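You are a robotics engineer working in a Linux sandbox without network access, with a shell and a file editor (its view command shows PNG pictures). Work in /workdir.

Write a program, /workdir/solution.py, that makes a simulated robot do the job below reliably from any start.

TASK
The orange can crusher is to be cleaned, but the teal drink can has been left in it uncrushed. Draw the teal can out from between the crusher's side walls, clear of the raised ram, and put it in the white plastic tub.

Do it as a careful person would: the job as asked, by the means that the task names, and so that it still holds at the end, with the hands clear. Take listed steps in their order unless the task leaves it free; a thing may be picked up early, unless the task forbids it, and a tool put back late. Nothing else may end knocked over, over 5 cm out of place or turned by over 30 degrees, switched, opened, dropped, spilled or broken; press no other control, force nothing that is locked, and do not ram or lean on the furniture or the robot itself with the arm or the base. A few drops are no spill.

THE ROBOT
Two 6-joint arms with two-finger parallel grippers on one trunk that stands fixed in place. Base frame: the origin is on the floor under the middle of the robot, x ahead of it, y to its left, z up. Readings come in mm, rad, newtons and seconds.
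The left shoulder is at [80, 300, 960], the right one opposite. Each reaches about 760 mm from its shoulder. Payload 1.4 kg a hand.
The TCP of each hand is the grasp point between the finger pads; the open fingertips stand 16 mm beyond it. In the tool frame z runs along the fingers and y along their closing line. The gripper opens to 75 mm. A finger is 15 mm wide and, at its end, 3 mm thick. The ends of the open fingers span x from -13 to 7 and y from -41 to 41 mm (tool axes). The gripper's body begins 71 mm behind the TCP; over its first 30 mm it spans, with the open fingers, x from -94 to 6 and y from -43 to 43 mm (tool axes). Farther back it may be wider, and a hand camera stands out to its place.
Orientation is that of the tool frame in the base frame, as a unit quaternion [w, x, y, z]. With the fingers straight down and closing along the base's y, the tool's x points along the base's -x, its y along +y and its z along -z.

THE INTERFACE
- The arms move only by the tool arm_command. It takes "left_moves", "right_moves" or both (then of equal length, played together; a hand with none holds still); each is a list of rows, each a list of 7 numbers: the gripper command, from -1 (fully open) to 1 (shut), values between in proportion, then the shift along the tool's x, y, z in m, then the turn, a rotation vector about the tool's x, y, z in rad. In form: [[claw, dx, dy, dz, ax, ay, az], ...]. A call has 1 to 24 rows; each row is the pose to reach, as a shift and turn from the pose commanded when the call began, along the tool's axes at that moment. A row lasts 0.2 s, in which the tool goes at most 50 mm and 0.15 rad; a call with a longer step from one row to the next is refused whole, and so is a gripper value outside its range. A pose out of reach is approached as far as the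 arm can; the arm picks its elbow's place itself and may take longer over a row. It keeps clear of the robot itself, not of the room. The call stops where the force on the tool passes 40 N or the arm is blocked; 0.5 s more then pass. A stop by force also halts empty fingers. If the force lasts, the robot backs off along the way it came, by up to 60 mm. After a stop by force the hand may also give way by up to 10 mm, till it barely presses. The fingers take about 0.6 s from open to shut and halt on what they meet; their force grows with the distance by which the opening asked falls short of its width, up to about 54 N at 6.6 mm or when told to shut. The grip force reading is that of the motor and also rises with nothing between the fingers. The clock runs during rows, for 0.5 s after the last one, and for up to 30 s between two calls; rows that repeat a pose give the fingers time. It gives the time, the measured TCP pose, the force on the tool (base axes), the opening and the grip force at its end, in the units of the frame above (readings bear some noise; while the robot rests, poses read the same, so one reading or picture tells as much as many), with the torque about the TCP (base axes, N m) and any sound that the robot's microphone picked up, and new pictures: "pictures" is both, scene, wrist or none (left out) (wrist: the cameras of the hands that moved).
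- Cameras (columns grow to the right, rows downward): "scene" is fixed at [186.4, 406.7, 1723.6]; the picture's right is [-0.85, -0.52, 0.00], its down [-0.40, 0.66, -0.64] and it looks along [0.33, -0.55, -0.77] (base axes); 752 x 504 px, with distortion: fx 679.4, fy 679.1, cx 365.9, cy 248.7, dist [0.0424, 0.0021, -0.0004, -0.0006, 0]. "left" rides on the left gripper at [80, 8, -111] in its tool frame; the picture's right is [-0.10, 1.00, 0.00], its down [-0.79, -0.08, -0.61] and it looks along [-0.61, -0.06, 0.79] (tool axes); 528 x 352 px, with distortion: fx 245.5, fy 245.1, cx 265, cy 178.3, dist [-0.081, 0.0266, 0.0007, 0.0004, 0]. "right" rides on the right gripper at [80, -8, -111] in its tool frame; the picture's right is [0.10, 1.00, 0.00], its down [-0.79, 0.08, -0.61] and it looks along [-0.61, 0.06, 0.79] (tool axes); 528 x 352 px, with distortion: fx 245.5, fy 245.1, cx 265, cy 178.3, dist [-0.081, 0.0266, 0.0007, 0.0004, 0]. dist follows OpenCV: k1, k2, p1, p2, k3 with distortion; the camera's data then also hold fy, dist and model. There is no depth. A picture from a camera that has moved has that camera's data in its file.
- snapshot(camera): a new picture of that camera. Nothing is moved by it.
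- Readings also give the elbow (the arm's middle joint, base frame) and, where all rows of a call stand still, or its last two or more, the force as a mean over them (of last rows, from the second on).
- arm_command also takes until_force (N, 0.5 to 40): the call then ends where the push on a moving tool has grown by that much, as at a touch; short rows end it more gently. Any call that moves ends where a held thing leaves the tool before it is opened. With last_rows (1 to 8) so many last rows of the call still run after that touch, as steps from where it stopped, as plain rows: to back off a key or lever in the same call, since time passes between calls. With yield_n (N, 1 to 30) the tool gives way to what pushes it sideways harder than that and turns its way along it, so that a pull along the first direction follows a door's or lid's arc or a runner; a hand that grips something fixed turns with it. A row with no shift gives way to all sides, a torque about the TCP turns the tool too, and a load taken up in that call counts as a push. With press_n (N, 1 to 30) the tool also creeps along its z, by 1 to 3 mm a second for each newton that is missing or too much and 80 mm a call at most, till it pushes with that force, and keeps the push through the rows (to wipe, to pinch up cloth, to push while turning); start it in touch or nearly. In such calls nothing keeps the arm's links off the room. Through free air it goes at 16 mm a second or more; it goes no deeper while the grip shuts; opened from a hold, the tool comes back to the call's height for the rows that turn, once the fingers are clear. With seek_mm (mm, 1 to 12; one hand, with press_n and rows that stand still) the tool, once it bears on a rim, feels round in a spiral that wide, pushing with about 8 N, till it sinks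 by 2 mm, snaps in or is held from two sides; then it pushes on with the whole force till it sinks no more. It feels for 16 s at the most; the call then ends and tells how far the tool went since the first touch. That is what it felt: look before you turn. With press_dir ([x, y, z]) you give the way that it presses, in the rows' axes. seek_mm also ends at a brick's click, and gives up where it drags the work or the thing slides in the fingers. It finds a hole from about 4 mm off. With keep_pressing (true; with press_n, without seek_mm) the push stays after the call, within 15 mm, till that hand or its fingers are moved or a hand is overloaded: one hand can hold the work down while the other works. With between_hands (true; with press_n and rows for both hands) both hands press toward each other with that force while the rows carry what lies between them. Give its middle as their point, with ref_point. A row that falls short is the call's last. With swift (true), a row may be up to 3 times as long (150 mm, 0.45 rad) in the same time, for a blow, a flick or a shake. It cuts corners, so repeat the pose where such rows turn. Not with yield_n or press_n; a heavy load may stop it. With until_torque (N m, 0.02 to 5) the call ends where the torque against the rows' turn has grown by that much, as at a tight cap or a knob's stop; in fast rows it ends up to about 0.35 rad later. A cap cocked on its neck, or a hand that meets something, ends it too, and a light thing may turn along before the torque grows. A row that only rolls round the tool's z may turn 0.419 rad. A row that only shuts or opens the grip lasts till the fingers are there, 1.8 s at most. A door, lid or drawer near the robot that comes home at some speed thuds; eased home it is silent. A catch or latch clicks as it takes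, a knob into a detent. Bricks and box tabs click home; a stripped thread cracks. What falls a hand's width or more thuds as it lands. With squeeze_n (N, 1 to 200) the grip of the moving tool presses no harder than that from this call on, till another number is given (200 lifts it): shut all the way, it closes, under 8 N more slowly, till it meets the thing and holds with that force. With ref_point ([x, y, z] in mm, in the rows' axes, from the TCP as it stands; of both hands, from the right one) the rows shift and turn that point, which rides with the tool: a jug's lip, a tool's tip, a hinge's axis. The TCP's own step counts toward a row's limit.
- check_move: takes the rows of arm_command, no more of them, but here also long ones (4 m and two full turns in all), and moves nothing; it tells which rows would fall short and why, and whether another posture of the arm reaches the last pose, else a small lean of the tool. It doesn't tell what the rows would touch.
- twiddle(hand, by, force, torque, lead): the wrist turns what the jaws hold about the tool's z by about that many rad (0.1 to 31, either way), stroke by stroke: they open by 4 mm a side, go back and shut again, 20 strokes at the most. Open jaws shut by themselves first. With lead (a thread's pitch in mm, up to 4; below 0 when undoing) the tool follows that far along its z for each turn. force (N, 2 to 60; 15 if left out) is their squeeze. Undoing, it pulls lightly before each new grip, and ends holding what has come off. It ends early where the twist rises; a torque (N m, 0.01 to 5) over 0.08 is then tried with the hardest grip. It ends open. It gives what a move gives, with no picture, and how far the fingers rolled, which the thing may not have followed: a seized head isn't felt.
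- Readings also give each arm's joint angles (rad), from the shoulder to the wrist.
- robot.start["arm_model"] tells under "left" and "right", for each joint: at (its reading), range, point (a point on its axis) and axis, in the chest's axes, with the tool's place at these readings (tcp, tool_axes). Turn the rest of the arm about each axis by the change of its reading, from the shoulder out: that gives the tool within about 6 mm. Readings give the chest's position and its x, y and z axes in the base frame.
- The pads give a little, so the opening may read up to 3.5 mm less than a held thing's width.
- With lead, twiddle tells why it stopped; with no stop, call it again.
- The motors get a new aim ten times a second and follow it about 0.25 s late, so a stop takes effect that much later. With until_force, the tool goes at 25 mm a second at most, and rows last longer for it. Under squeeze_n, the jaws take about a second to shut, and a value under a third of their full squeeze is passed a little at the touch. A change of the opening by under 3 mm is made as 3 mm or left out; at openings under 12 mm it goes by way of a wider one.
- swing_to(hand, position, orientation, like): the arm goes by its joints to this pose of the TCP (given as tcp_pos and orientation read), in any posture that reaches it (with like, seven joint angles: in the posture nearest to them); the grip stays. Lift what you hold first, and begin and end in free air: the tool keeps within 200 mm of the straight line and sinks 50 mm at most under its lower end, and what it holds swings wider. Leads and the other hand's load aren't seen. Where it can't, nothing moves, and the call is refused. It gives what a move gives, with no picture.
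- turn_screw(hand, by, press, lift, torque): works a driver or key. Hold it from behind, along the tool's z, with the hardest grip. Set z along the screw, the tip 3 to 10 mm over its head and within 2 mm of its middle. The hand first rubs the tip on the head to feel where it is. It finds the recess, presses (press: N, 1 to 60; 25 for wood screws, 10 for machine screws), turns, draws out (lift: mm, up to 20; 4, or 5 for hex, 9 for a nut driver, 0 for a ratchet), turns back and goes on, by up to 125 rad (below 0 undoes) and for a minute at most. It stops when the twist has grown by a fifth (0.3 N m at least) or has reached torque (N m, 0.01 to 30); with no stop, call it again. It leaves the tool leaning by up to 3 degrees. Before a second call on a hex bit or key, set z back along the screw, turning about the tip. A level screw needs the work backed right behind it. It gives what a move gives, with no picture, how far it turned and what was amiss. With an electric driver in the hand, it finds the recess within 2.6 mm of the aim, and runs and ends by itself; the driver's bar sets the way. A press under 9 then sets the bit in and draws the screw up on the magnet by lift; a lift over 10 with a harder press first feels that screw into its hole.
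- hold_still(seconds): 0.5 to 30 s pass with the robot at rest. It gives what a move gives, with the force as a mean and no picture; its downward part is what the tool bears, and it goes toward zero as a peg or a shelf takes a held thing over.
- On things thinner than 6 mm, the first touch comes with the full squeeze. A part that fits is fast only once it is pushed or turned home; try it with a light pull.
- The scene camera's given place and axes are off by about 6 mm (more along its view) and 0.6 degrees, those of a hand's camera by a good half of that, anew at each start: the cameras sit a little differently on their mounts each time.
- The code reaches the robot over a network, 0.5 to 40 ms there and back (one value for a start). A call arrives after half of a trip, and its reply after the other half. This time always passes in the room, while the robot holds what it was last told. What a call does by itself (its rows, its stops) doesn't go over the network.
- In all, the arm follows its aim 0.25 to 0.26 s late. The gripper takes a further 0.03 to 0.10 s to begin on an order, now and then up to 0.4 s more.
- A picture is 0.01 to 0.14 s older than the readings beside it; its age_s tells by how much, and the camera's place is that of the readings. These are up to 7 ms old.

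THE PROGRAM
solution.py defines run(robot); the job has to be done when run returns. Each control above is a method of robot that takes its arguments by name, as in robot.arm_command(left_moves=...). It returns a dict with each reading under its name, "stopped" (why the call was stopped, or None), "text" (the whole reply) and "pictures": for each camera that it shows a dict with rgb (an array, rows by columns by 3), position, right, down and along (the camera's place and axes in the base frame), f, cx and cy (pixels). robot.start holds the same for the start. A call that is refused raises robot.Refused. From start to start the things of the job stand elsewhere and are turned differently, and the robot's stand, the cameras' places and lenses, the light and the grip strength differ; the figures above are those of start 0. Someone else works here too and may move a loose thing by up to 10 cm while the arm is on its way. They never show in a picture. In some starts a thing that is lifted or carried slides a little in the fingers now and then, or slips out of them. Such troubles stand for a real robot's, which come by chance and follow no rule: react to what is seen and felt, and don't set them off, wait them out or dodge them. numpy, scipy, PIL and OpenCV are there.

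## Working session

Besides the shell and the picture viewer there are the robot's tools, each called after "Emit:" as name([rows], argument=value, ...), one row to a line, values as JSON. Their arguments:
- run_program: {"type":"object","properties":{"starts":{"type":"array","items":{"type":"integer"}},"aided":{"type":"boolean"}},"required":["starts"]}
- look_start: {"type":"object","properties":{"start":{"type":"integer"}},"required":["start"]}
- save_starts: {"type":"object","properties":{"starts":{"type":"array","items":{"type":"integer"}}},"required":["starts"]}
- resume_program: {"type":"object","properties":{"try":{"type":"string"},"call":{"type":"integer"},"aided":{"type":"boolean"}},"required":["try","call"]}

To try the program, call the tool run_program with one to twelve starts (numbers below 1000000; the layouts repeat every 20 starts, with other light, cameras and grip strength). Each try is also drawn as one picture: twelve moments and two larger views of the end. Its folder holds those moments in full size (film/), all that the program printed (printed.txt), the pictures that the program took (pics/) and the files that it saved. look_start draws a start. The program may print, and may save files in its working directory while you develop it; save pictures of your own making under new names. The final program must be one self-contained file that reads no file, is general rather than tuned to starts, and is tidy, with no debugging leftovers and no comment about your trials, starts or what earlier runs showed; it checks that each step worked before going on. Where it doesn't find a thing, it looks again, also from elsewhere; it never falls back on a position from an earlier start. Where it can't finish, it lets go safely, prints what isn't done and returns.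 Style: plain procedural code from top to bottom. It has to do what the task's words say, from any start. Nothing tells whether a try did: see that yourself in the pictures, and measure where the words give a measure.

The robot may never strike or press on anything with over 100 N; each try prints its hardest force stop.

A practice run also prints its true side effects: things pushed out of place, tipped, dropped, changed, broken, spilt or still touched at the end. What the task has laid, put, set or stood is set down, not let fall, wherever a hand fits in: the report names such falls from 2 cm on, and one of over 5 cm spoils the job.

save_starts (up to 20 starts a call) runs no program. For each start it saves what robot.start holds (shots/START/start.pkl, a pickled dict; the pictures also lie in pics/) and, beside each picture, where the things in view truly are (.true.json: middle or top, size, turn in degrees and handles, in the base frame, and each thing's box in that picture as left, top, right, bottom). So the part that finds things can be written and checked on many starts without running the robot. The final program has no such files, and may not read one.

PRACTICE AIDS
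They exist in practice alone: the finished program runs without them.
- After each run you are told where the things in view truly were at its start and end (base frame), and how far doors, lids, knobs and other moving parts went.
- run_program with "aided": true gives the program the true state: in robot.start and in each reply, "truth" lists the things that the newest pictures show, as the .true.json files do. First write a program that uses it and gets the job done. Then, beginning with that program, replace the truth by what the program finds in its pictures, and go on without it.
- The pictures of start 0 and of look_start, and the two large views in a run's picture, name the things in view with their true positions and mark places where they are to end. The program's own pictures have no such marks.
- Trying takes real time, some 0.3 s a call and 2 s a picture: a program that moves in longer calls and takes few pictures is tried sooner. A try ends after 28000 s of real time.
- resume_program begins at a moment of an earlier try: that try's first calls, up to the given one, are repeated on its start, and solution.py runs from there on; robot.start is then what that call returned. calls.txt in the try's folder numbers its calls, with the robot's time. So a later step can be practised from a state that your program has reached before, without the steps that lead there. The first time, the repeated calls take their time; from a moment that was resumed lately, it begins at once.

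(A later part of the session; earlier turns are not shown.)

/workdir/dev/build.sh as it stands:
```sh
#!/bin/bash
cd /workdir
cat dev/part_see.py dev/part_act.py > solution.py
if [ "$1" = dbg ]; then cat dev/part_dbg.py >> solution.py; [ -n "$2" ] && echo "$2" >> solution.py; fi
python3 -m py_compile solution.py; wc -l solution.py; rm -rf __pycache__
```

```bash
cd /workdir && cat dev/part_act.py
```

```text
# ---------------------------------------------------------------- moving

def pose(hand):
    reading = state["reading"]
    turn = Rotation.from_quat(np.roll(reading[hand + "_orientation"], -1))
    return np.array(reading[hand + "_tcp_pos"], float), turn.as_matrix()


def arm_base(hand):
    return np.array([60.0, 300.0 * SIDE[hand], 960.0])


def bearing(hand, place):
    """Direction and distance of a place from the arm's first axis."""
    x, y = place[:2] - arm_base(hand)[:2]
    return np.arctan2(y, x), np.hypot(x, y)


def step_to(hand, position, axes):
    """The shift in m and the turn, along the tool's axes, that lead to a pose."""
    now, now_axes = pose(hand)
    return np.r_[(position - now) @ now_axes / 1000, Rotation.from_matrix(now_axes.T @ axes).as_rotvec()]


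def as_rows(hand, steps):
    return {hand + "_moves": [[state["claw"][hand], *map(float, step)] for step in steps]}


def go(robot, hand, position, axes, pace=28, **options):
    """Move a hand straight to a pose, easing in and out, pace mm a row; False if it was stopped."""
    step = step_to(hand, position, axes)
    length, angle = 1000 * np.linalg.norm(step[:3]), np.linalg.norm(step[3:])
    if length > 700 or angle > 2.1:
        state["reading"] = robot.arm_command(**as_rows(hand, np.outer(np.arange(1, 25) / 48, step)))
        return not state["reading"]["stopped"] and go(robot, hand, position, axes, pace, **options)
    count = np.clip(np.ceil(max(length / pace, angle / 0.08)), 2, 24)
    shares = (1 - np.cos(np.arange(1, count + 1) * np.pi / count)) / 2
    state["reading"] = robot.arm_command(**as_rows(hand, np.outer(shares, step)), **options)
    return not state["reading"]["stopped"]


def shift(robot, hand, by, **options):
    position, axes = pose(hand)
    return go(robot, hand, position + by, axes, **options)


def grip(robot, hand, claw):
    state["claw"][hand] = claw
    state["reading"] = robot.arm_command(**as_rows(hand, np.zeros((2, 6))), squeeze_n=SQUEEZE)


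def holding(hand):
    return state["claw"][hand] == SHUT and 52 < state["reading"][hand + "_grip_width"] < 71


def rest(robot, hand, aside):
    """Keep a hand short of the counter, either ahead of its shoulder or out to the side."""
    if aside:
        position, axes = np.array([270, 480 * SIDE[hand], 930]), tool_axes(0.7 * SIDE[hand], 0.2)
    else:
        position, axes = np.array([330, 300 * SIDE[hand], 960]), tool_axes(0, 0.7)
    if not go(robot, hand, position, axes) and not go(robot, hand, position, axes, pace=12):
        raise RuntimeError(f"the {hand} arm is blocked")


def way_in(hand, position):
    """The points by which a hand gets from before the counter to a position, over the things on it."""
    if position[0] < state["crusher"][0] - 100:
        return []
    yaw, distance = bearing(hand, position)
    above = np.r_[position[:2], max(position[2], TRAVEL)]
    return [above - max(distance - 400, 0) * heading(yaw), above]


def withdraw(robot, hand):
    """Open the fingers, draw them off backwards and bring the hand to rest."""
    grip(robot, hand, OPEN)
    shift(robot, hand, 25 * UP - 60 * pose(hand)[1][:, 2], pace=12)
    position, axes = pose(hand)
    for point in way_in(hand, position)[::-1]:
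        go(robot, hand, point, axes)
    rest(robot, hand, hand == "right")


# ---------------------------------------------------------------- looking

def arm_solids():
    solids = []
    for hand in SIDE:
        position, axes = pose(hand)
        joints = [arm_base(hand), np.array(state["reading"][hand + "_elbow"]),
                  position + axes @ WRIST, position + axes @ PALM]
        for a, b in zip(joints, joints[1:]):
            solids.append(cylinder((a + b) / 2, unit(b - a), 45, np.linalg.norm(b - a) / 2 + 30))
        if holding(hand):
            middle, axis = position + axes @ state["held"]["middle"], axes @ state["held"]["axis"]
            solids.append(cylinder(middle, axis, CAN_RADIUS + 10, CAN_HALF + 5))
    return solids


def picture(robot, camera):
    """The camera's picture since the last move, with a mask of what the arms hide."""
    pictures = state["reading"]["pictures"] = dict(state["reading"].get("pictures") or {})
    if camera not in pictures:
        pictures[camera] = robot.snapshot(camera=camera)["pictures"][camera]
    pic = dict(pictures[camera])
    if state["mount"].get(camera):
        pic["position"] = pic["position"] + pose(camera)[1] @ np.median(state["mount"][camera], 0)
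    pic["hidden"] = silhouette(pic, arm_solids() if camera == "scene" else [])
    return pic


def look_for(robot, name, finder):
    """Try the scene camera, again with the left arm aside, then the hand cameras from above."""
    found = finder(picture(robot, "scene"))
    if found is None:
        rest(robot, "left", True)
        found = finder(picture(robot, "scene"))
        rest(robot, "left", False)
    for hand, y in (("right", -170), ("left", 150), ("left", -10), ("right", -330)):
        if found is None:
            go(robot, hand, np.array([340, y, 1130]), tool_axes(0, 0.35), pictures="wrist")
            found = finder(picture(robot, hand))
            rest(robot, hand, hand == "right")
    if found is None:
        raise RuntimeError(f"no camera shows the {name}")
    return found


def locate_tub(robot):
    state["tub picture"] = picture(robot, "scene")
    state["tub"] = look_for(robot, "tub", find_tub)


def follow_tub(robot):
    """Check that the tub is where it was last seen, or find it anew; False if the arm hides too much."""
    pic = picture(robot, "scene")
    if tub_unmoved(state["tub picture"], pic, state["tub"]):
        return True
    tub = find_tub(pic)
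    if tub is not None:
        state["tub"], state["tub picture"] = tub, pic
    return tub is not None


# ---------------------------------------------------------------- taking the can

def on_plate(place):
    x, y, _ = place - state["crusher"]
    return -75 < x < 70 and abs(y) < 58


def approach(axis, yaw):
    """The way the fingers come at the can: level if it stands, slanting down if it lies."""
    return heading(yaw) if stance(axis) is STANDING else tool_axes(yaw, LYING["pitch"])[:, 2]


def grasp_pose(middle, axis, yaw, gap):
    """The hand's pose a gap short of gripping the can; it leans with the can as the hand sees it."""
    hold = stance(axis)
    true_axis = UP if hold is STANDING else heading(yaw)
    tilt = turn_onto(true_axis, axis * np.sign(axis @ true_axis))
    offset = hold["grip"][0] * heading(yaw) + hold["grip"][1] * UP - gap * approach(axis, yaw)
    return middle + tilt @ offset, tilt @ tool_axes(yaw, hold["pitch"])


def sight(robot, hand, middle, axis, gap):
    """The can's middle and axis as the hand camera shows them from a gap before it, or None."""
    error = mount_error(state["reading"]["pictures"][hand], *pose(hand)) if gap > 60 else None
    if error is not None:
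        state["mount"][hand].append(error)
    pic = picture(robot, hand)
    if stance(axis) is LYING:
        return (line_up(pic, middle, axis) if gap > 60 else middle), axis
    seen = find_can(pic, middle, 140, [axis], 0.05 if gap > 100 else 0.5)
    return seen[:2] if seen is not None and seen[1] @ axis > 0.93 else None


def close_in(robot, hand, middle, axis, yaw):
    """Steer the open fingers round the can with a look at every step, starting over if it is moved.

    The can seems to drift as the arm stretches, and the aim leads that drift.
    Gives the can's middle and axis as this arm sees them, or None.
    """
    position, axes = grasp_pose(middle, axis, yaw, GAPS[0])
    if not all(go(robot, hand, point, axes) for point in way_in(hand, position)):
        return None
    across, drift, sightings = heading(yaw + np.pi / 2), 0.0, []
    for _ in range(3 * len(GAPS)):
        gap = GAPS[len(sightings)]
        position, axes = grasp_pose(middle + drift * across, axis, yaw, gap)
        arrived = go(robot, hand, position, axes, pace=28 if gap > 100 else 10, pictures="wrist")
        seen = sight(robot, hand, middle, axis, gap) if arrived else None
        if seen is None:
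            return None
        moved = np.linalg.norm(seen[0] - middle) > (18 if sightings else 45)
        middle, axis = seen
        if moved:
            shift(robot, hand, (gap - GAPS[0]) * approach(axis, yaw))
            drift, sightings = 0.0, []
            continue
        if gap == 0:
            return seen
        sightings.append(middle)
        if len(sightings) > 2:
            slope = (middle - sightings[-3]) @ across / (GAPS[len(sightings) - 3] - gap)
            drift = np.clip(slope, -0.08, 0.08) * gap
    return None


def take(robot, hand, middle, axis, yaw, known):
    """Grip the can and note how it sits in the hand; False if that fails.

    Where the can's place is known, it also tells how this arm's readings differ from the scene camera.
    """
    seen = close_in(robot, hand, middle, axis, yaw)
    if seen is None:
        return False
    grip(robot, hand, SHUT)
    position, axes = pose(hand)
    if known and np.linalg.norm((seen[0] - middle)[:2]) < 35:
        state["error"][:2] = (seen[0] - middle)[:2]
    state["error"][2] = seen[0][2] - depth(seen[1]) - (PLATE if on_plate(seen[0] - state["error"]) else COUNTER)
    state["held"] = {"middle": (seen[0] - position) @ axes * [1, 0, 1], "axis": seen[1] @ axes,
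                     "axes": axes, "yaw": yaw, "stance": stance(axis)}
    return holding(hand)


def held_place(hand):
    """The middle of the held can, as the scene camera would see it."""
    position, axes = pose(hand)
    return position + axes @ state["held"]["middle"] - state["error"]


def check_hold(robot, hand):
    """See whether the can has slid in the fingers; False if it is gone."""
    held = state["held"]
    if holding(hand) and held["stance"] is STANDING:
        position, axes = pose(hand)
        seen = find_can(picture(robot, hand), position + axes @ held["middle"], 35, [axes @ held["axis"]], 0.2)
        if seen is not None:
            held["middle"], held["axis"] = (seen[0] - position) @ axes * [1, 0, 1], seen[1] @ axes
    return holding(hand)


def draw_out(robot, hand):
    """If the can is in the crusher, ease it off the plate and draw it straight out of the open front."""
    middle = held_place(hand)
    if not on_plate(middle):
        return True
    out = max(middle[0] - state["crusher"][0] + DRAW, 0)
    return shift(robot, hand, 18 * UP, pace=8) and shift(robot, hand, -out * heading(0), pace=12) and holding(hand)


# ---------------------------------------------------------------- carrying and setting down

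def pose_over(foot, yaw):
    """The hand's pose that brings the can's foot to a place given as the scene camera sees it."""
    held = state["held"]
    axes = turn_about_up(yaw - held["yaw"]) @ held["axes"]
    return foot + state["error"] + depth(axes @ held["axis"]) * UP - axes @ held["middle"], axes


def lift(robot, hand):
    """Raise the can till its foot clears the tub's rim; False if it is lost."""
    position, axes = pose(hand)
    height = pose_over(CARRY * UP, 0.0)[0][2]
    go(robot, hand, np.r_[position[:2], height], axes, pace=16, pictures="both")
    return check_hold(robot, hand)


def carry(robot, hand, place, yaw):
    """Carry the lifted can over a place; False if the arm is stopped or the can is lost."""
    position, axes = pose_over(np.r_[place[:2], CARRY], yaw)
    x, y, _ = np.abs(position - pose(hand)[0])
    if hand == "left" and x > 0.65 * y:     # the straight way would take the wrist too near the lever
        go(robot, hand, *pose_over(np.r_[(state["crusher"] + HALFWAY)[:2], CARRY], 0.0), pace=20)
    arrived = go(robot, hand, position, axes, pace=20, pictures="both")
    return check_hold(robot, hand) and arrived


def place_in_tub(hand, hold):
    """Where this hand is to put the can, and its yaw there; None if it doesn't reach that far.

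    A standing can goes a little short of the middle, so that the hand camera passes outside the rim.
    """
    middle, turn = state["tub"]
    yaw, distance = bearing(hand, middle + state["error"])
    rim = (rim_points()[0] @ heading(yaw - turn)[:2]).max()
    short = max(0.5 * (rim - 85) * (hold is STANDING), distance - hold["reach"], 0)
    if short > 0.6 * (rim - (65 if hold is STANDING else 80)):
        return None
    return np.r_[(middle - short * heading(yaw))[:2], TUB_FLOOR], yaw


def set_down(robot, hand, foot, yaw):
    """Lower the can till the hand no longer follows, then take the push off; False if it lands high."""
    position, axes = pose_over(foot, yaw)
    push, height = 0.0, pose(hand)[0][2] - position[2]
    for _ in range(20):
        down = np.clip(height - 14, 8, 22)
        free = go(robot, hand, position + (height - down) * UP, axes, pace=6)
        sunk, height = height - (pose(hand)[0][2] - position[2]), pose(hand)[0][2] - position[2]
        push = max((push if sunk < 3 else 0) + down - sunk, 0)
        if not holding(hand):
            return False
        if not free or push > (14 if height < 25 else 34):
            shift(robot, hand, 0.8 * push * UP, pace=8)
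            return height < 25
    return False


def put_in_tub(robot, hand):
    """Carry the held can to the tub and set it down in it; False if this hand can't.

    The tub is checked before setting out and again from above it. If it has gone, or the can lands
    on its rim, the hand goes back to where it hides less, and the tub is found anew.
    """
    if not lift(robot, hand):
        return False
    start, last = held_place(hand), np.zeros(3)
    for _ in range(4):
        target = place_in_tub(hand, state["held"]["stance"]) if follow_tub(robot) else None
        if target is None:
            return False
        if carry(robot, hand, *target):
            seen_twice = np.linalg.norm(target[0] - last) < 5
            in_place = seen_twice or tub_unmoved(state["tub picture"], picture(robot, "scene"), state["tub"])
            if in_place and set_down(robot, hand, *target):
                return True
        if not (holding(hand) and lift(robot, hand) and carry(robot, hand, start, state["held"]["yaw"])):
            return False
        last = target[0]
    return False


def set_aside(robot, hand):
    """Set the held can on the counter between the crusher and the tub; gives the place, or None."""
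    foot = state["crusher"] + HALFWAY
    away = (foot - state["tub"][0]) * [1, 1, 0]
    foot = foot + np.clip(150 - np.linalg.norm(away), 0, 30) * unit(away)
    done = holding(hand) and carry(robot, hand, foot, 0.0) and set_down(robot, hand, foot, 0.0)
    return foot if done else None


# ---------------------------------------------------------------- taking the can up again

def hand_points():
    """Points all over the open hand, its wrist and its camera, in tool axes."""
    fingers = [box((-13 - 81 * t, 7), (-43, 43), [16 - 87 * t]) for t in np.linspace(0, 1, 5)]
    body = box((-94, -44, 6), (-45, 0, 45), (-75, -105, -150, -195, -240))
    return np.vstack([*fingers, body, box((40, 67, 93), (-20, 20), (-124, -98))])


def has_room(position, axes):
    """Whether a hand in this pose keeps off the counter, the things at its back, the crusher and the tub."""
    points = position + hand_points() @ axes.T
    local = points - state["crusher"]
    blocked = (local[:, 0] > -80) & (points[:, 2] < COUNTER + 6) | (local[:, 0] > 270)
    for corners in crusher_solids():
        blocked |= ((local > corners.min(0) - 8) & (local < corners.max(0) + 8)).all(1)
    middle, turn = state["tub"]
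    local = (points - middle) @ turn_about_up(turn)
    blocked |= (np.abs(local[:, :2]) < RIM_HALF + 6).all(1) & (local[:, 2] < 8)
    wrist, lever = position + np.linspace(PALM, WRIST, 8) @ axes.T, state["crusher"] + np.linspace(*LEVER, 15)
    return not blocked.any() and np.linalg.norm(wrist[:, None] - lever, axis=-1).min() > 95


def can_go(robot, hand, positions, axes):
    """Whether the hand has room for a run of positions and the way in to them, and reaches them all."""
    positions = way_in(hand, positions[0]) + positions
    path = [a + t * (b - a) for a, b in zip(positions, positions[1:]) for t in np.linspace(0, 1, 9)]
    if not all(has_room(point, axes) for point in path):
        return False
    reply = robot.check_move(**as_rows(hand, [step_to(hand, point, axes) for point in positions]))
    return "every row is in reach" in reply["text"]


def examine(robot, place):
    """Look at a stray can from close by; gives its middle and axis."""
    for hand in sorted(SIDE, key=lambda hand: bearing(hand, place)[1]):
        yaw, distance = bearing(hand, place)
        position, axes = place - max(120, distance - 540) * heading(yaw) + 135 * UP, tool_axes(yaw, 0.7)
        if not can_go(robot, hand, [position], axes):
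            continue
        for point in way_in(hand, position)[:1]:
            go(robot, hand, point, axes)
        go(robot, hand, position, axes, pictures="wrist")
        seen = find_can(picture(robot, hand), place, 120, [UP, *map(heading, np.arange(6) * np.pi / 6)], 0.1)
        withdraw(robot, hand)
        if seen is not None:
            middle = (seen[0] + place) / 2
            axis = UP if stance(seen[1]) is STANDING else unit(seen[1] * [1, 1, 0])
            return np.r_[middle[:2], (PLATE if on_plate(middle) else COUNTER) + depth(axis)], axis
    raise RuntimeError("no hand camera gets a good look at the can")


def choose_grasp(robot, middle, axis):
    """The hand and yaw for taking the can, by choice a hand that also reaches the tub."""
    ways = []
    for hand in SIDE:
        straight = bearing(hand, middle)[0]
        if stance(axis) is LYING:
            yaws = [np.arctan2(*(axis * np.sign(axis @ heading(straight)))[1::-1])]
        else:
            yaws = [0.0] if on_plate(middle) else straight + np.radians(np.arange(-60, 61, 15))
        ways += [(abs(yaw - straight) + (place_in_tub(hand, stance(axis)) is None), hand, yaw) for yaw in yaws]
    for _, hand, yaw in sorted(ways):
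        position, axes = grasp_pose(middle, axis, yaw, 0)
        lifted = position + 90 * UP - DRAW * on_plate(middle) * heading(0)
        if can_go(robot, hand, [grasp_pose(middle, axis, yaw, GAPS[0])[0], position, lifted], axes):
            return hand, yaw
    raise RuntimeError("the can lies where no hand can take it")


# ---------------------------------------------------------------- the job

def empty_crusher(robot):
    rest(robot, "right", True)
    rest(robot, "left", False)
    crusher = state["crusher"] = look_for(robot, "crusher", find_crusher)
    locate_tub(robot)
    hand, yaw, middle, axis, known = "left", 0.0, crusher + CAN_HALF * UP, UP, True
    for _ in range(6):
        foot = None
        if take(robot, hand, middle, axis, yaw, known) and draw_out(robot, hand) and not put_in_tub(robot, hand):
            foot = set_aside(robot, hand)
        withdraw(robot, hand)
        locate_tub(robot)
        known = foot is not None and stance(axis) is STANDING
        if known:
            middle = foot + CAN_HALF * UP
        else:
            place = look_for(robot, "can", lambda pic: spot_can(pic, crusher))
            if np.linalg.norm((place - state["tub"][0])[:2]) < 75:
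                return
            middle, axis = examine(robot, place)
        hand, yaw = choose_grasp(robot, middle, axis)
    raise RuntimeError("the can did not get there in six tries")


def run(robot):
    state.update(reading=robot.start, error=np.zeros(3),
                 claw={hand: OPEN for hand in SIDE}, mount={hand: [] for hand in SIDE})
    try:
        empty_crusher(robot)
        print("The teal can is in the tub.")
    except (RuntimeError, robot.Refused) as trouble:
        print(f"Not done: the teal can is not in the tub, as {trouble}.")
        for hand in filter(holding, SIDE):
            with contextlib.suppress(RuntimeError, robot.Refused):
                set_aside(robot, hand)
                withdraw(robot, hand)
```

```bash
cd /workdir && dev/build.sh && grep -nE "open\(|log|pickle|truth|_DROP|_TOPPLE|imwrite|save" solution.py; python3 -m pyflakes solution.py 2>&1 | head; awk 'length>120' solution.py | wc -l; md5sum solution.py; cp solution.py dev/solution_v3_clean.py
```

```text
854 solution.py
134:    mask = cv2.morphologyEx(mask.astype(np.uint8), cv2.MORPH_OPEN, np.ones((2, 2), np.uint8), anchor=(0, 0))
python3.13: No module named pyflakes
0
d7b67bdec5326e53e23ec5b3fb72dd0b  solution.py
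```

Emit:
run_program(starts=[110,111,112,113,114,115,116,117,118,119])

```text
start 110: the program ran to its end; ended at 43 s after 29 calls; force stops 0; side effects: none; picture: runs/015_start110/film.png
truly, at the start (base frame, mm): empty drink can middle [515.0, 180.0, 947.0], turned 0.0 degrees; food tub middle [573.0, -151.0, 912.0], turned -58.0 degrees; empty tonic bottle middle [550.0, -451.0, 970.0], turned 118.0 degrees; bottle crusher stop button middle [536.0, 500.0, 820.0], slid to -0.0 (shut 0.0, open 4.0); bottle crusher crush button middle [536.0, 580.0, 820.0], slid to -0.0 (shut 0.0, open 4.0); can crusher lever middle [524.0, 180.0, 1168.0], turned to -0.0 degrees (shut 0.0, open 95.0); bottle crusher lid middle [671.0, 620.0, 940.0], turned to -0.0 degrees (shut 0.0, open 95.0); empty ale bottle middle [828.0, -346.0, 992.0], turned -28.0 degrees
truly, at the end (base frame, mm): empty drink can middle [569.0, -145.0, 941.0], turned -39.0 degrees; food tub middle [573.0, -151.0, 912.0], turned -59.0 degrees; empty tonic bottle middle [550.0, -451.0, 970.0], turned 118.0 degrees; can crusher lever middle [524.0, 180.0, 1168.0], turned to -0.0 degrees (shut 0.0, open 95.0); bottle crusher stop button middle [536.0, 500.0, 820.0], slid to -0.0 (shut 0.0, open 4.0); bottle crusher crush button middle [536.0, 580.0, 820.0], slid to -0.0 (shut 0.0, open 4.0)
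truly, parts that move: bottle crusher stop button slides from 0 (shut) to 4 (open) mm: -0 at the start, -0 to -0 on the way, -0 at the end; bottle crusher crush button slides from 0 (shut) to 4 (open) mm: -0 at the start, -0 to -0 on the way, -0 at the end; can crusher lever turns from 0 (shut) to 95 (open) degrees: -0 at the start, -0 to -0 on the way, -0 at the end; bottle crusher lid turns from 0 (shut) to 95 (open) degrees: -0 at the start, -0 to -0 on the way, -0 at the end
The teal can is in the tub.

start 111: the program ran to its end; ended at 79 s after 55 calls; force stops 0; side effects: none; picture: runs/015_start111/film.png
truly, at the start (base frame, mm): empty drink can middle [565.0, 180.0, 947.0], turned 0.0 degrees; food tub middle [675.0, -133.0, 912.0], turned -129.0 degrees; empty tonic bottle middle [600.0, -451.0, 970.0], turned 118.0 degrees; bottle crusher stop button middle [586.0, 500.0, 820.0], slid to -0.0 (shut 0.0, open 4.0); bottle crusher crush button middle [586.0, 580.0, 820.0], slid to -0.0 (shut 0.0, open 4.0); can crusher lever middle [574.0, 180.0, 1168.0], turned to -0.0 degrees (shut 0.0, open 95.0)
truly, at the end (base frame, mm): empty drink can middle [660.0, -129.0, 941.0], turned -18.0 degrees; food tub middle [675.0, -133.0, 912.0], turned -129.0 degrees; empty tonic bottle middle [600.0, -451.0, 970.0], turned 118.0 degrees; can crusher lever middle [574.0, 180.0, 1168.0], turned to -0.0 degrees (shut 0.0, open 95.0); bottle crusher stop button middle [586.0, 500.0, 820.0], slid to -0.0 (shut 0.0, open 4.0); bottle crusher crush button middle [586.0, 580.0, 820.0], slid to -0.0 (shut 0.0, open 4.0)
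truly, parts that move: bottle crusher stop button slides from 0 (shut) to 4 (open) mm: -0 at the start, -0 to -0 on the way, -0 at the end; bottle crusher crush button slides from 0 (shut) to 4 (open) mm: -0 at the start, -0 to -0 on the way, -0 at the end; can crusher lever turns from 0 (shut) to 95 (open) degrees: -0 at the start, -0 to -0 on the way, -0 at the end
The teal can is in the tub.

start 112: the program ran to its end; ended at 42 s after 29 calls; force stops 0; side effects: none; picture: runs/015_start112/film.png
truly, at the start (base frame, mm): empty drink can middle [515.0, 180.0, 947.0], turned 0.0 degrees; food tub middle [546.0, -130.0, 912.0], turned 148.0 degrees; empty tonic bottle middle [550.0, -451.0, 970.0], turned 118.0 degrees; bottle crusher stop button middle [536.0, 500.0, 820.0], slid to -0.0 (shut 0.0, open 4.0); bottle crusher crush button middle [536.0, 580.0, 820.0], slid to -0.0 (shut 0.0, open 4.0); can crusher lever middle [524.0, 180.0, 1168.0], turned to -0.0 degrees (shut 0.0, open 95.0); bottle crusher lid middle [671.0, 620.0, 940.0], turned to -0.0 degrees (shut 0.0, open 95.0); empty ale bottle middle [828.0, -346.0, 992.0], turned -28.0 degrees
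truly, at the end (base frame, mm): empty drink can middle [551.0, -122.0, 941.0], turned -40.0 degrees; food tub middle [546.0, -130.0, 912.0], turned 148.0 degrees; empty tonic bottle middle [550.0, -451.0, 970.0], turned 118.0 degrees; can crusher lever middle [524.0, 180.0, 1168.0], turned to -0.0 degrees (shut 0.0, open 95.0); bottle crusher stop button middle [536.0, 500.0, 820.0], slid to -0.0 (shut 0.0, open 4.0); bottle crusher crush button middle [536.0, 580.0, 820.0], slid to -0.0 (shut 0.0, open 4.0)
truly, parts that move: bottle crusher stop button slides from 0 (shut) to 4 (open) mm: -0 at the start, -0 to -0 on the way, -0 at the end; bottle crusher crush button slides from 0 (shut) to 4 (open) mm: -0 at the start, -0 to -0 on the way, -0 at the end; can crusher lever turns from 0 (shut) to 95 (open) degrees: -0 at the start, -0 to -0 on the way, -0 at the end; bottle crusher lid turns from 0 (shut) to 95 (open) degrees: -0 at the start, -0 to -0 on the way, -0 at the end
The teal can is in the tub.

start 113: the program ran to its end; ended at 43 s after 29 calls; force stops 0; side effects: none; picture: runs/015_start113/film.png
truly, at the start (base frame, mm): empty drink can middle [515.0, 230.0, 947.0], turned 0.0 degrees; food tub middle [623.0, -84.0, 912.0], turned -49.0 degrees; empty tonic bottle middle [550.0, -401.0, 970.0], turned 118.0 degrees; bottle crusher stop button middle [536.0, 550.0, 820.0], slid to -0.0 (shut 0.0, open 4.0); can crusher lever middle [524.0, 230.0, 1168.0], turned to -0.0 degrees (shut 0.0, open 95.0); bottle crusher crush button middle [536.0, 630.0, 820.0], slid to -0.0 (shut 0.0, open 4.0); empty ale bottle middle [828.0, -296.0, 992.0], turned -28.0 degrees; empty cider bottle middle [832.0, -381.0,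 992.0], turned 83.0 degrees
truly, at the end (base frame, mm): empty drink can middle [604.0, -76.0, 941.0], turned -40.0 degrees; food tub middle [623.0, -84.0, 912.0], turned -49.0 degrees; empty tonic bottle middle [550.0, -401.0, 970.0], turned 118.0 degrees; can crusher lever middle [524.0, 230.0, 1168.0], turned to -0.0 degrees (shut 0.0, open 95.0); bottle crusher stop button middle [536.0, 550.0, 820.0], slid to -0.0 (shut 0.0, open 4.0); bottle crusher crush button middle [536.0, 630.0, 820.0], slid to -0.0 (shut 0.0, open 4.0)
truly, parts that move: bottle crusher stop button slides from 0 (shut) to 4 (open) mm: -0 at the start, -0 to -0 on the way, -0 at the end; can crusher lever turns from 0 (shut) to 95 (open) degrees: -0 at the start, -0 to -0 on the way, -0 at the end; bottle crusher crush button slides from 0 (shut) to 4 (open) mm: -0 at the start, -0 to -0 on the way, -0 at the end
The teal can is in the tub.

start 114: the program ran to its end; ended at 44 s after 29 calls; force stops 0; side effects: none; picture: runs/015_start114/film.png
truly, at the start (base frame, mm): empty drink can middle [565.0, 230.0, 947.0], turned 0.0 degrees; food tub middle [617.0, -120.0, 912.0], turned -6.0 degrees; empty tonic bottle middle [600.0, -401.0, 970.0], turned 118.0 degrees; bottle crusher stop button middle [586.0, 550.0, 820.0], slid to -0.0 (shut 0.0, open 4.0); can crusher lever middle [574.0, 230.0, 1168.0], turned to -0.0 degrees (shut 0.0, open 95.0); bottle crusher crush button middle [586.0, 630.0, 820.0], slid to -0.0 (shut 0.0, open 4.0)
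truly, at the end (base frame, mm): empty drink can middle [612.0, -111.0, 941.0], turned -32.0 degrees; food tub middle [617.0, -120.0, 912.0], turned -6.0 degrees; can crusher lever middle [574.0, 230.0, 1168.0], turned to -0.0 degrees (shut 0.0, open 95.0); empty tonic bottle middle [600.0, -401.0, 970.0], turned 118.0 degrees; bottle crusher stop button middle [586.0, 550.0, 820.0], slid to -0.0 (shut 0.0, open 4.0); bottle crusher crush button middle [586.0, 630.0, 820.0], slid to -0.0 (shut 0.0, open 4.0)
truly, parts that move: bottle crusher stop button slides from 0 (shut) to 4 (open) mm: -0 at the start, -0 to -0 on the way, -0 at the end; can crusher lever turns from 0 (shut) to 95 (open) degrees: -0 at the start, -0 to -0 on the way, -0 at the end; bottle crusher crush button slides from 0 (shut) to 4 (open) mm: -0 at the start, -0 to -0 on the way, -0 at the end
The teal can is in the tub.

start 115: the program ran to its end; ended at 42 s after 28 calls; force stops 0; side effects: none; picture: runs/015_start115/film.png
truly, at the start (base frame, mm): empty drink can middle [515.0, 180.0, 947.0], turned 0.0 degrees; food tub middle [628.0, -142.0, 912.0], turned 165.0 degrees; empty tonic bottle middle [550.0, -451.0, 970.0], turned 118.0 degrees; bottle crusher stop button middle [536.0, 500.0, 820.0], slid to -0.0 (shut 0.0, open 4.0); bottle crusher crush button middle [536.0, 580.0, 820.0], slid to -0.0 (shut 0.0, open 4.0); can crusher lever middle [524.0, 180.0, 1168.0], turned to -0.0 degrees (shut 0.0, open 95.0); empty ale bottle middle [828.0, -346.0, 992.0], turned -28.0 degrees
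truly, at the end (base frame, mm): empty drink can middle [618.0, -128.0, 941.0], turned -38.0 degrees; food tub middle [628.0, -142.0, 912.0], turned 165.0 degrees; empty tonic bottle middle [550.0, -451.0, 970.0], turned 118.0 degrees; can crusher lever middle [524.0, 180.0, 1168.0], turned to -0.0 degrees (shut 0.0, open 95.0)
truly, parts that move: bottle crusher stop button slides from 0 (shut) to 4 (open) mm: -0 at the start, -0 to -0 on the way, -0 at the end; bottle crusher crush button slides from 0 (shut) to 4 (open) mm: -0 at the start, -0 to -0 on the way, -0 at the end; can crusher lever turns from 0 (shut) to 95 (open) degrees: -0 at the start, -0 to -0 on the way, -0 at the end
The teal can is in the tub.

start 116: the program ran to its end; ended at 78 s after 54 calls; force stops 0; side effects: none; picture: runs/015_start116/film.png
truly, at the start (base frame, mm): empty drink can middle [515.0, 130.0, 947.0], turned 0.0 degrees; food tub middle [604.0, -211.0, 912.0], turned 20.0 degrees; bottle crusher stop button middle [536.0, 450.0, 820.0], slid to -0.0 (shut 0.0, open 4.0); empty tonic bottle middle [550.0, -501.0, 970.0], turned 118.0 degrees; bottle crusher crush button middle [536.0, 530.0, 820.0], slid to -0.0 (shut 0.0, open 4.0); can crusher lever middle [524.0, 130.0, 1168.0], turned to -0.0 degrees (shut 0.0, open 95.0); bottle crusher lid middle [671.0, 570.0, 940.0], turned to -0.0 degrees (shut 0.0, open 95.0); empty drink can middle [839.0, -252.0, 937.0], turned 8.0 degrees; empty ale bottle middle [828.0, -396.0, 992.0], turned -28.0 degrees
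truly, at the end (base frame, mm): empty drink can middle [594.0, -208.0, 941.0], turned -24.0 degrees; food tub middle [604.0, -211.0, 912.0], turned 20.0 degrees; empty tonic bottle middle [550.0, -501.0, 970.0], turned 118.0 degrees; can crusher lever middle [524.0, 130.0, 1168.0], turned to -0.0 degrees (shut 0.0, open 95.0)
truly, parts that move: bottle crusher stop button slides from 0 (shut) to 4 (open) mm: -0 at the start, -0 to -0 on the way, -0 at the end; bottle crusher crush button slides from 0 (shut) to 4 (open) mm: -0 at the start, -0 to -0 on the way, -0 at the end; can crusher lever turns from 0 (shut) to 95 (open) degrees: -0 at the start, -0 to -0 on the way, -0 at the end; bottle crusher lid turns from 0 (shut) to 95 (open) degrees: -0 at the start, -0 to -0 on the way, -0 at the end
The teal can is in the tub.

start 117: the program ran to its end; ended at 43 s after 29 calls; force stops 0; side effects: none; picture: runs/015_start117/film.png
truly, at the start (base frame, mm): empty drink can middle [515.0, 180.0, 947.0], turned 0.0 degrees; food tub middle [552.0, -160.0, 912.0], turned -33.0 degrees; empty tonic bottle middle [550.0, -451.0, 970.0], turned 118.0 degrees; bottle crusher stop button middle [536.0, 500.0, 820.0], slid to -0.0 (shut 0.0, open 4.0); bottle crusher crush button middle [536.0, 580.0, 820.0], slid to -0.0 (shut 0.0, open 4.0); can crusher lever middle [524.0, 180.0, 1168.0], turned to -0.0 degrees (shut 0.0, open 95.0); bottle crusher lid middle [671.0, 620.0, 940.0], turned to -0.0 degrees (shut 0.0, open 95.0); empty ale bottle middle [828.0, -346.0, 992.0], turned -28.0 degrees
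truly, at the end (base frame, mm): empty drink can middle [553.0, -158.0, 941.0], turned -42.0 degrees; food tub middle [552.0, -160.0, 912.0], turned -33.0 degrees; empty tonic bottle middle [550.0, -451.0, 970.0], turned 118.0 degrees; can crusher lever middle [524.0, 180.0, 1168.0], turned to -0.0 degrees (shut 0.0, open 95.0)
truly, parts that move: bottle crusher stop button slides from 0 (shut) to 4 (open) mm: -0 at the start, -0 to -0 on the way, -0 at the end; bottle crusher crush button slides from 0 (shut) to 4 (open) mm: -0 at the start, -0 to -0 on the way, -0 at the end; can crusher lever turns from 0 (shut) to 95 (open) degrees: -0 at the start, -0 to -0 on the way, -0 at the end; bottle crusher lid turns from 0 (shut) to 95 (open) degrees: -0 at the start, -0 to -0 on the way, -0 at the end
The teal can is in the tub.

start 118: the program ran to its end; ended at 43 s after 29 calls; force stops 0; side effects: none; picture: runs/015_start118/film.png
truly, at the start (base frame, mm): empty drink can middle [515.0, 230.0, 947.0], turned 0.0 degrees; food tub middle [603.0, -114.0, 912.0], turned -70.0 degrees; empty tonic bottle middle [550.0, -401.0, 970.0], turned 118.0 degrees; bottle crusher stop button middle [536.0, 550.0, 820.0], slid to -0.0 (shut 0.0, open 4.0); can crusher lever middle [524.0, 230.0, 1168.0], turned to -0.0 degrees (shut 0.0, open 95.0); bottle crusher crush button middle [536.0, 630.0, 820.0], slid to -0.0 (shut 0.0, open 4.0); empty ale bottle middle [828.0, -296.0, 992.0], turned -28.0 degrees; empty cider bottle middle [832.0, -381.0, 992.0], turned 83.0 degrees
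truly, at the end (base frame, mm): empty drink can middle [590.0, -93.0, 941.0], turned -35.0 degrees; food tub middle [603.0, -114.0, 912.0], turned -70.0 degrees; empty tonic bottle middle [550.0, -401.0, 970.0], turned 118.0 degrees; can crusher lever middle [524.0, 230.0, 1168.0], turned to -0.0 degrees (shut 0.0, open 95.0)
truly, parts that move: bottle crusher stop button slides from 0 (shut) to 4 (open) mm: -0 at the start, -0 to -0 on the way, -0 at the end; can crusher lever turns from 0 (shut) to 95 (open) degrees: -0 at the start, -0 to -0 on the way, -0 at the end; bottle crusher crush button slides from 0 (shut) to 4 (open) mm: -0 at the start, -0 to -0 on the way, -0 at the end
The teal can is in the tub.

start 119: the program ran to its end; ended at 76 s after 56 calls; force stops 0; side effects: none; picture: runs/015_start119/film.png
truly, at the start (base frame, mm): empty drink can middle [515.0, 130.0, 947.0], turned 0.0 degrees; food tub middle [570.0, -210.0, 912.0], turned -56.0 degrees; bottle crusher stop button middle [536.0, 450.0, 820.0], slid to -0.0 (shut 0.0, open 4.0); bottle crusher crush button middle [536.0, 530.0, 820.0], slid to -0.0 (shut 0.0, open 4.0); empty tonic bottle middle [550.0, -501.0, 970.0], turned 118.0 degrees; can crusher lever middle [524.0, 130.0, 1168.0], turned to -0.0 degrees (shut 0.0, open 95.0); bottle crusher lid middle [671.0, 570.0, 940.0], turned to -0.0 degrees (shut 0.0, open 95.0)
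truly, at the end (base frame, mm): empty drink can middle [547.0, -201.0, 941.0], turned -17.0 degrees; food tub middle [570.0, -210.0, 912.0], turned -56.0 degrees; empty tonic bottle middle [550.0, -501.0, 970.0], turned 118.0 degrees; can crusher lever middle [524.0, 130.0, 1168.0], turned to -0.0 degrees (shut 0.0, open 95.0)
truly, parts that move: bottle crusher stop button slides from 0 (shut) to 4 (open) mm: -0 at the start, -0 to -0 on the way, -0 at the end; bottle crusher crush button slides from 0 (shut) to 4 (open) mm: -0 at the start, -0 to -0 on the way, -0 at the end; can crusher lever turns from 0 (shut) to 95 (open) degrees: -0 at the start, -0 to -0 on the way, -0 at the end; bottle crusher lid turns from 0 (shut) to 95 (open) degrees: -0 at the start, -0 to -0 on the way, -0 at the end
The teal can is in the tub.
```

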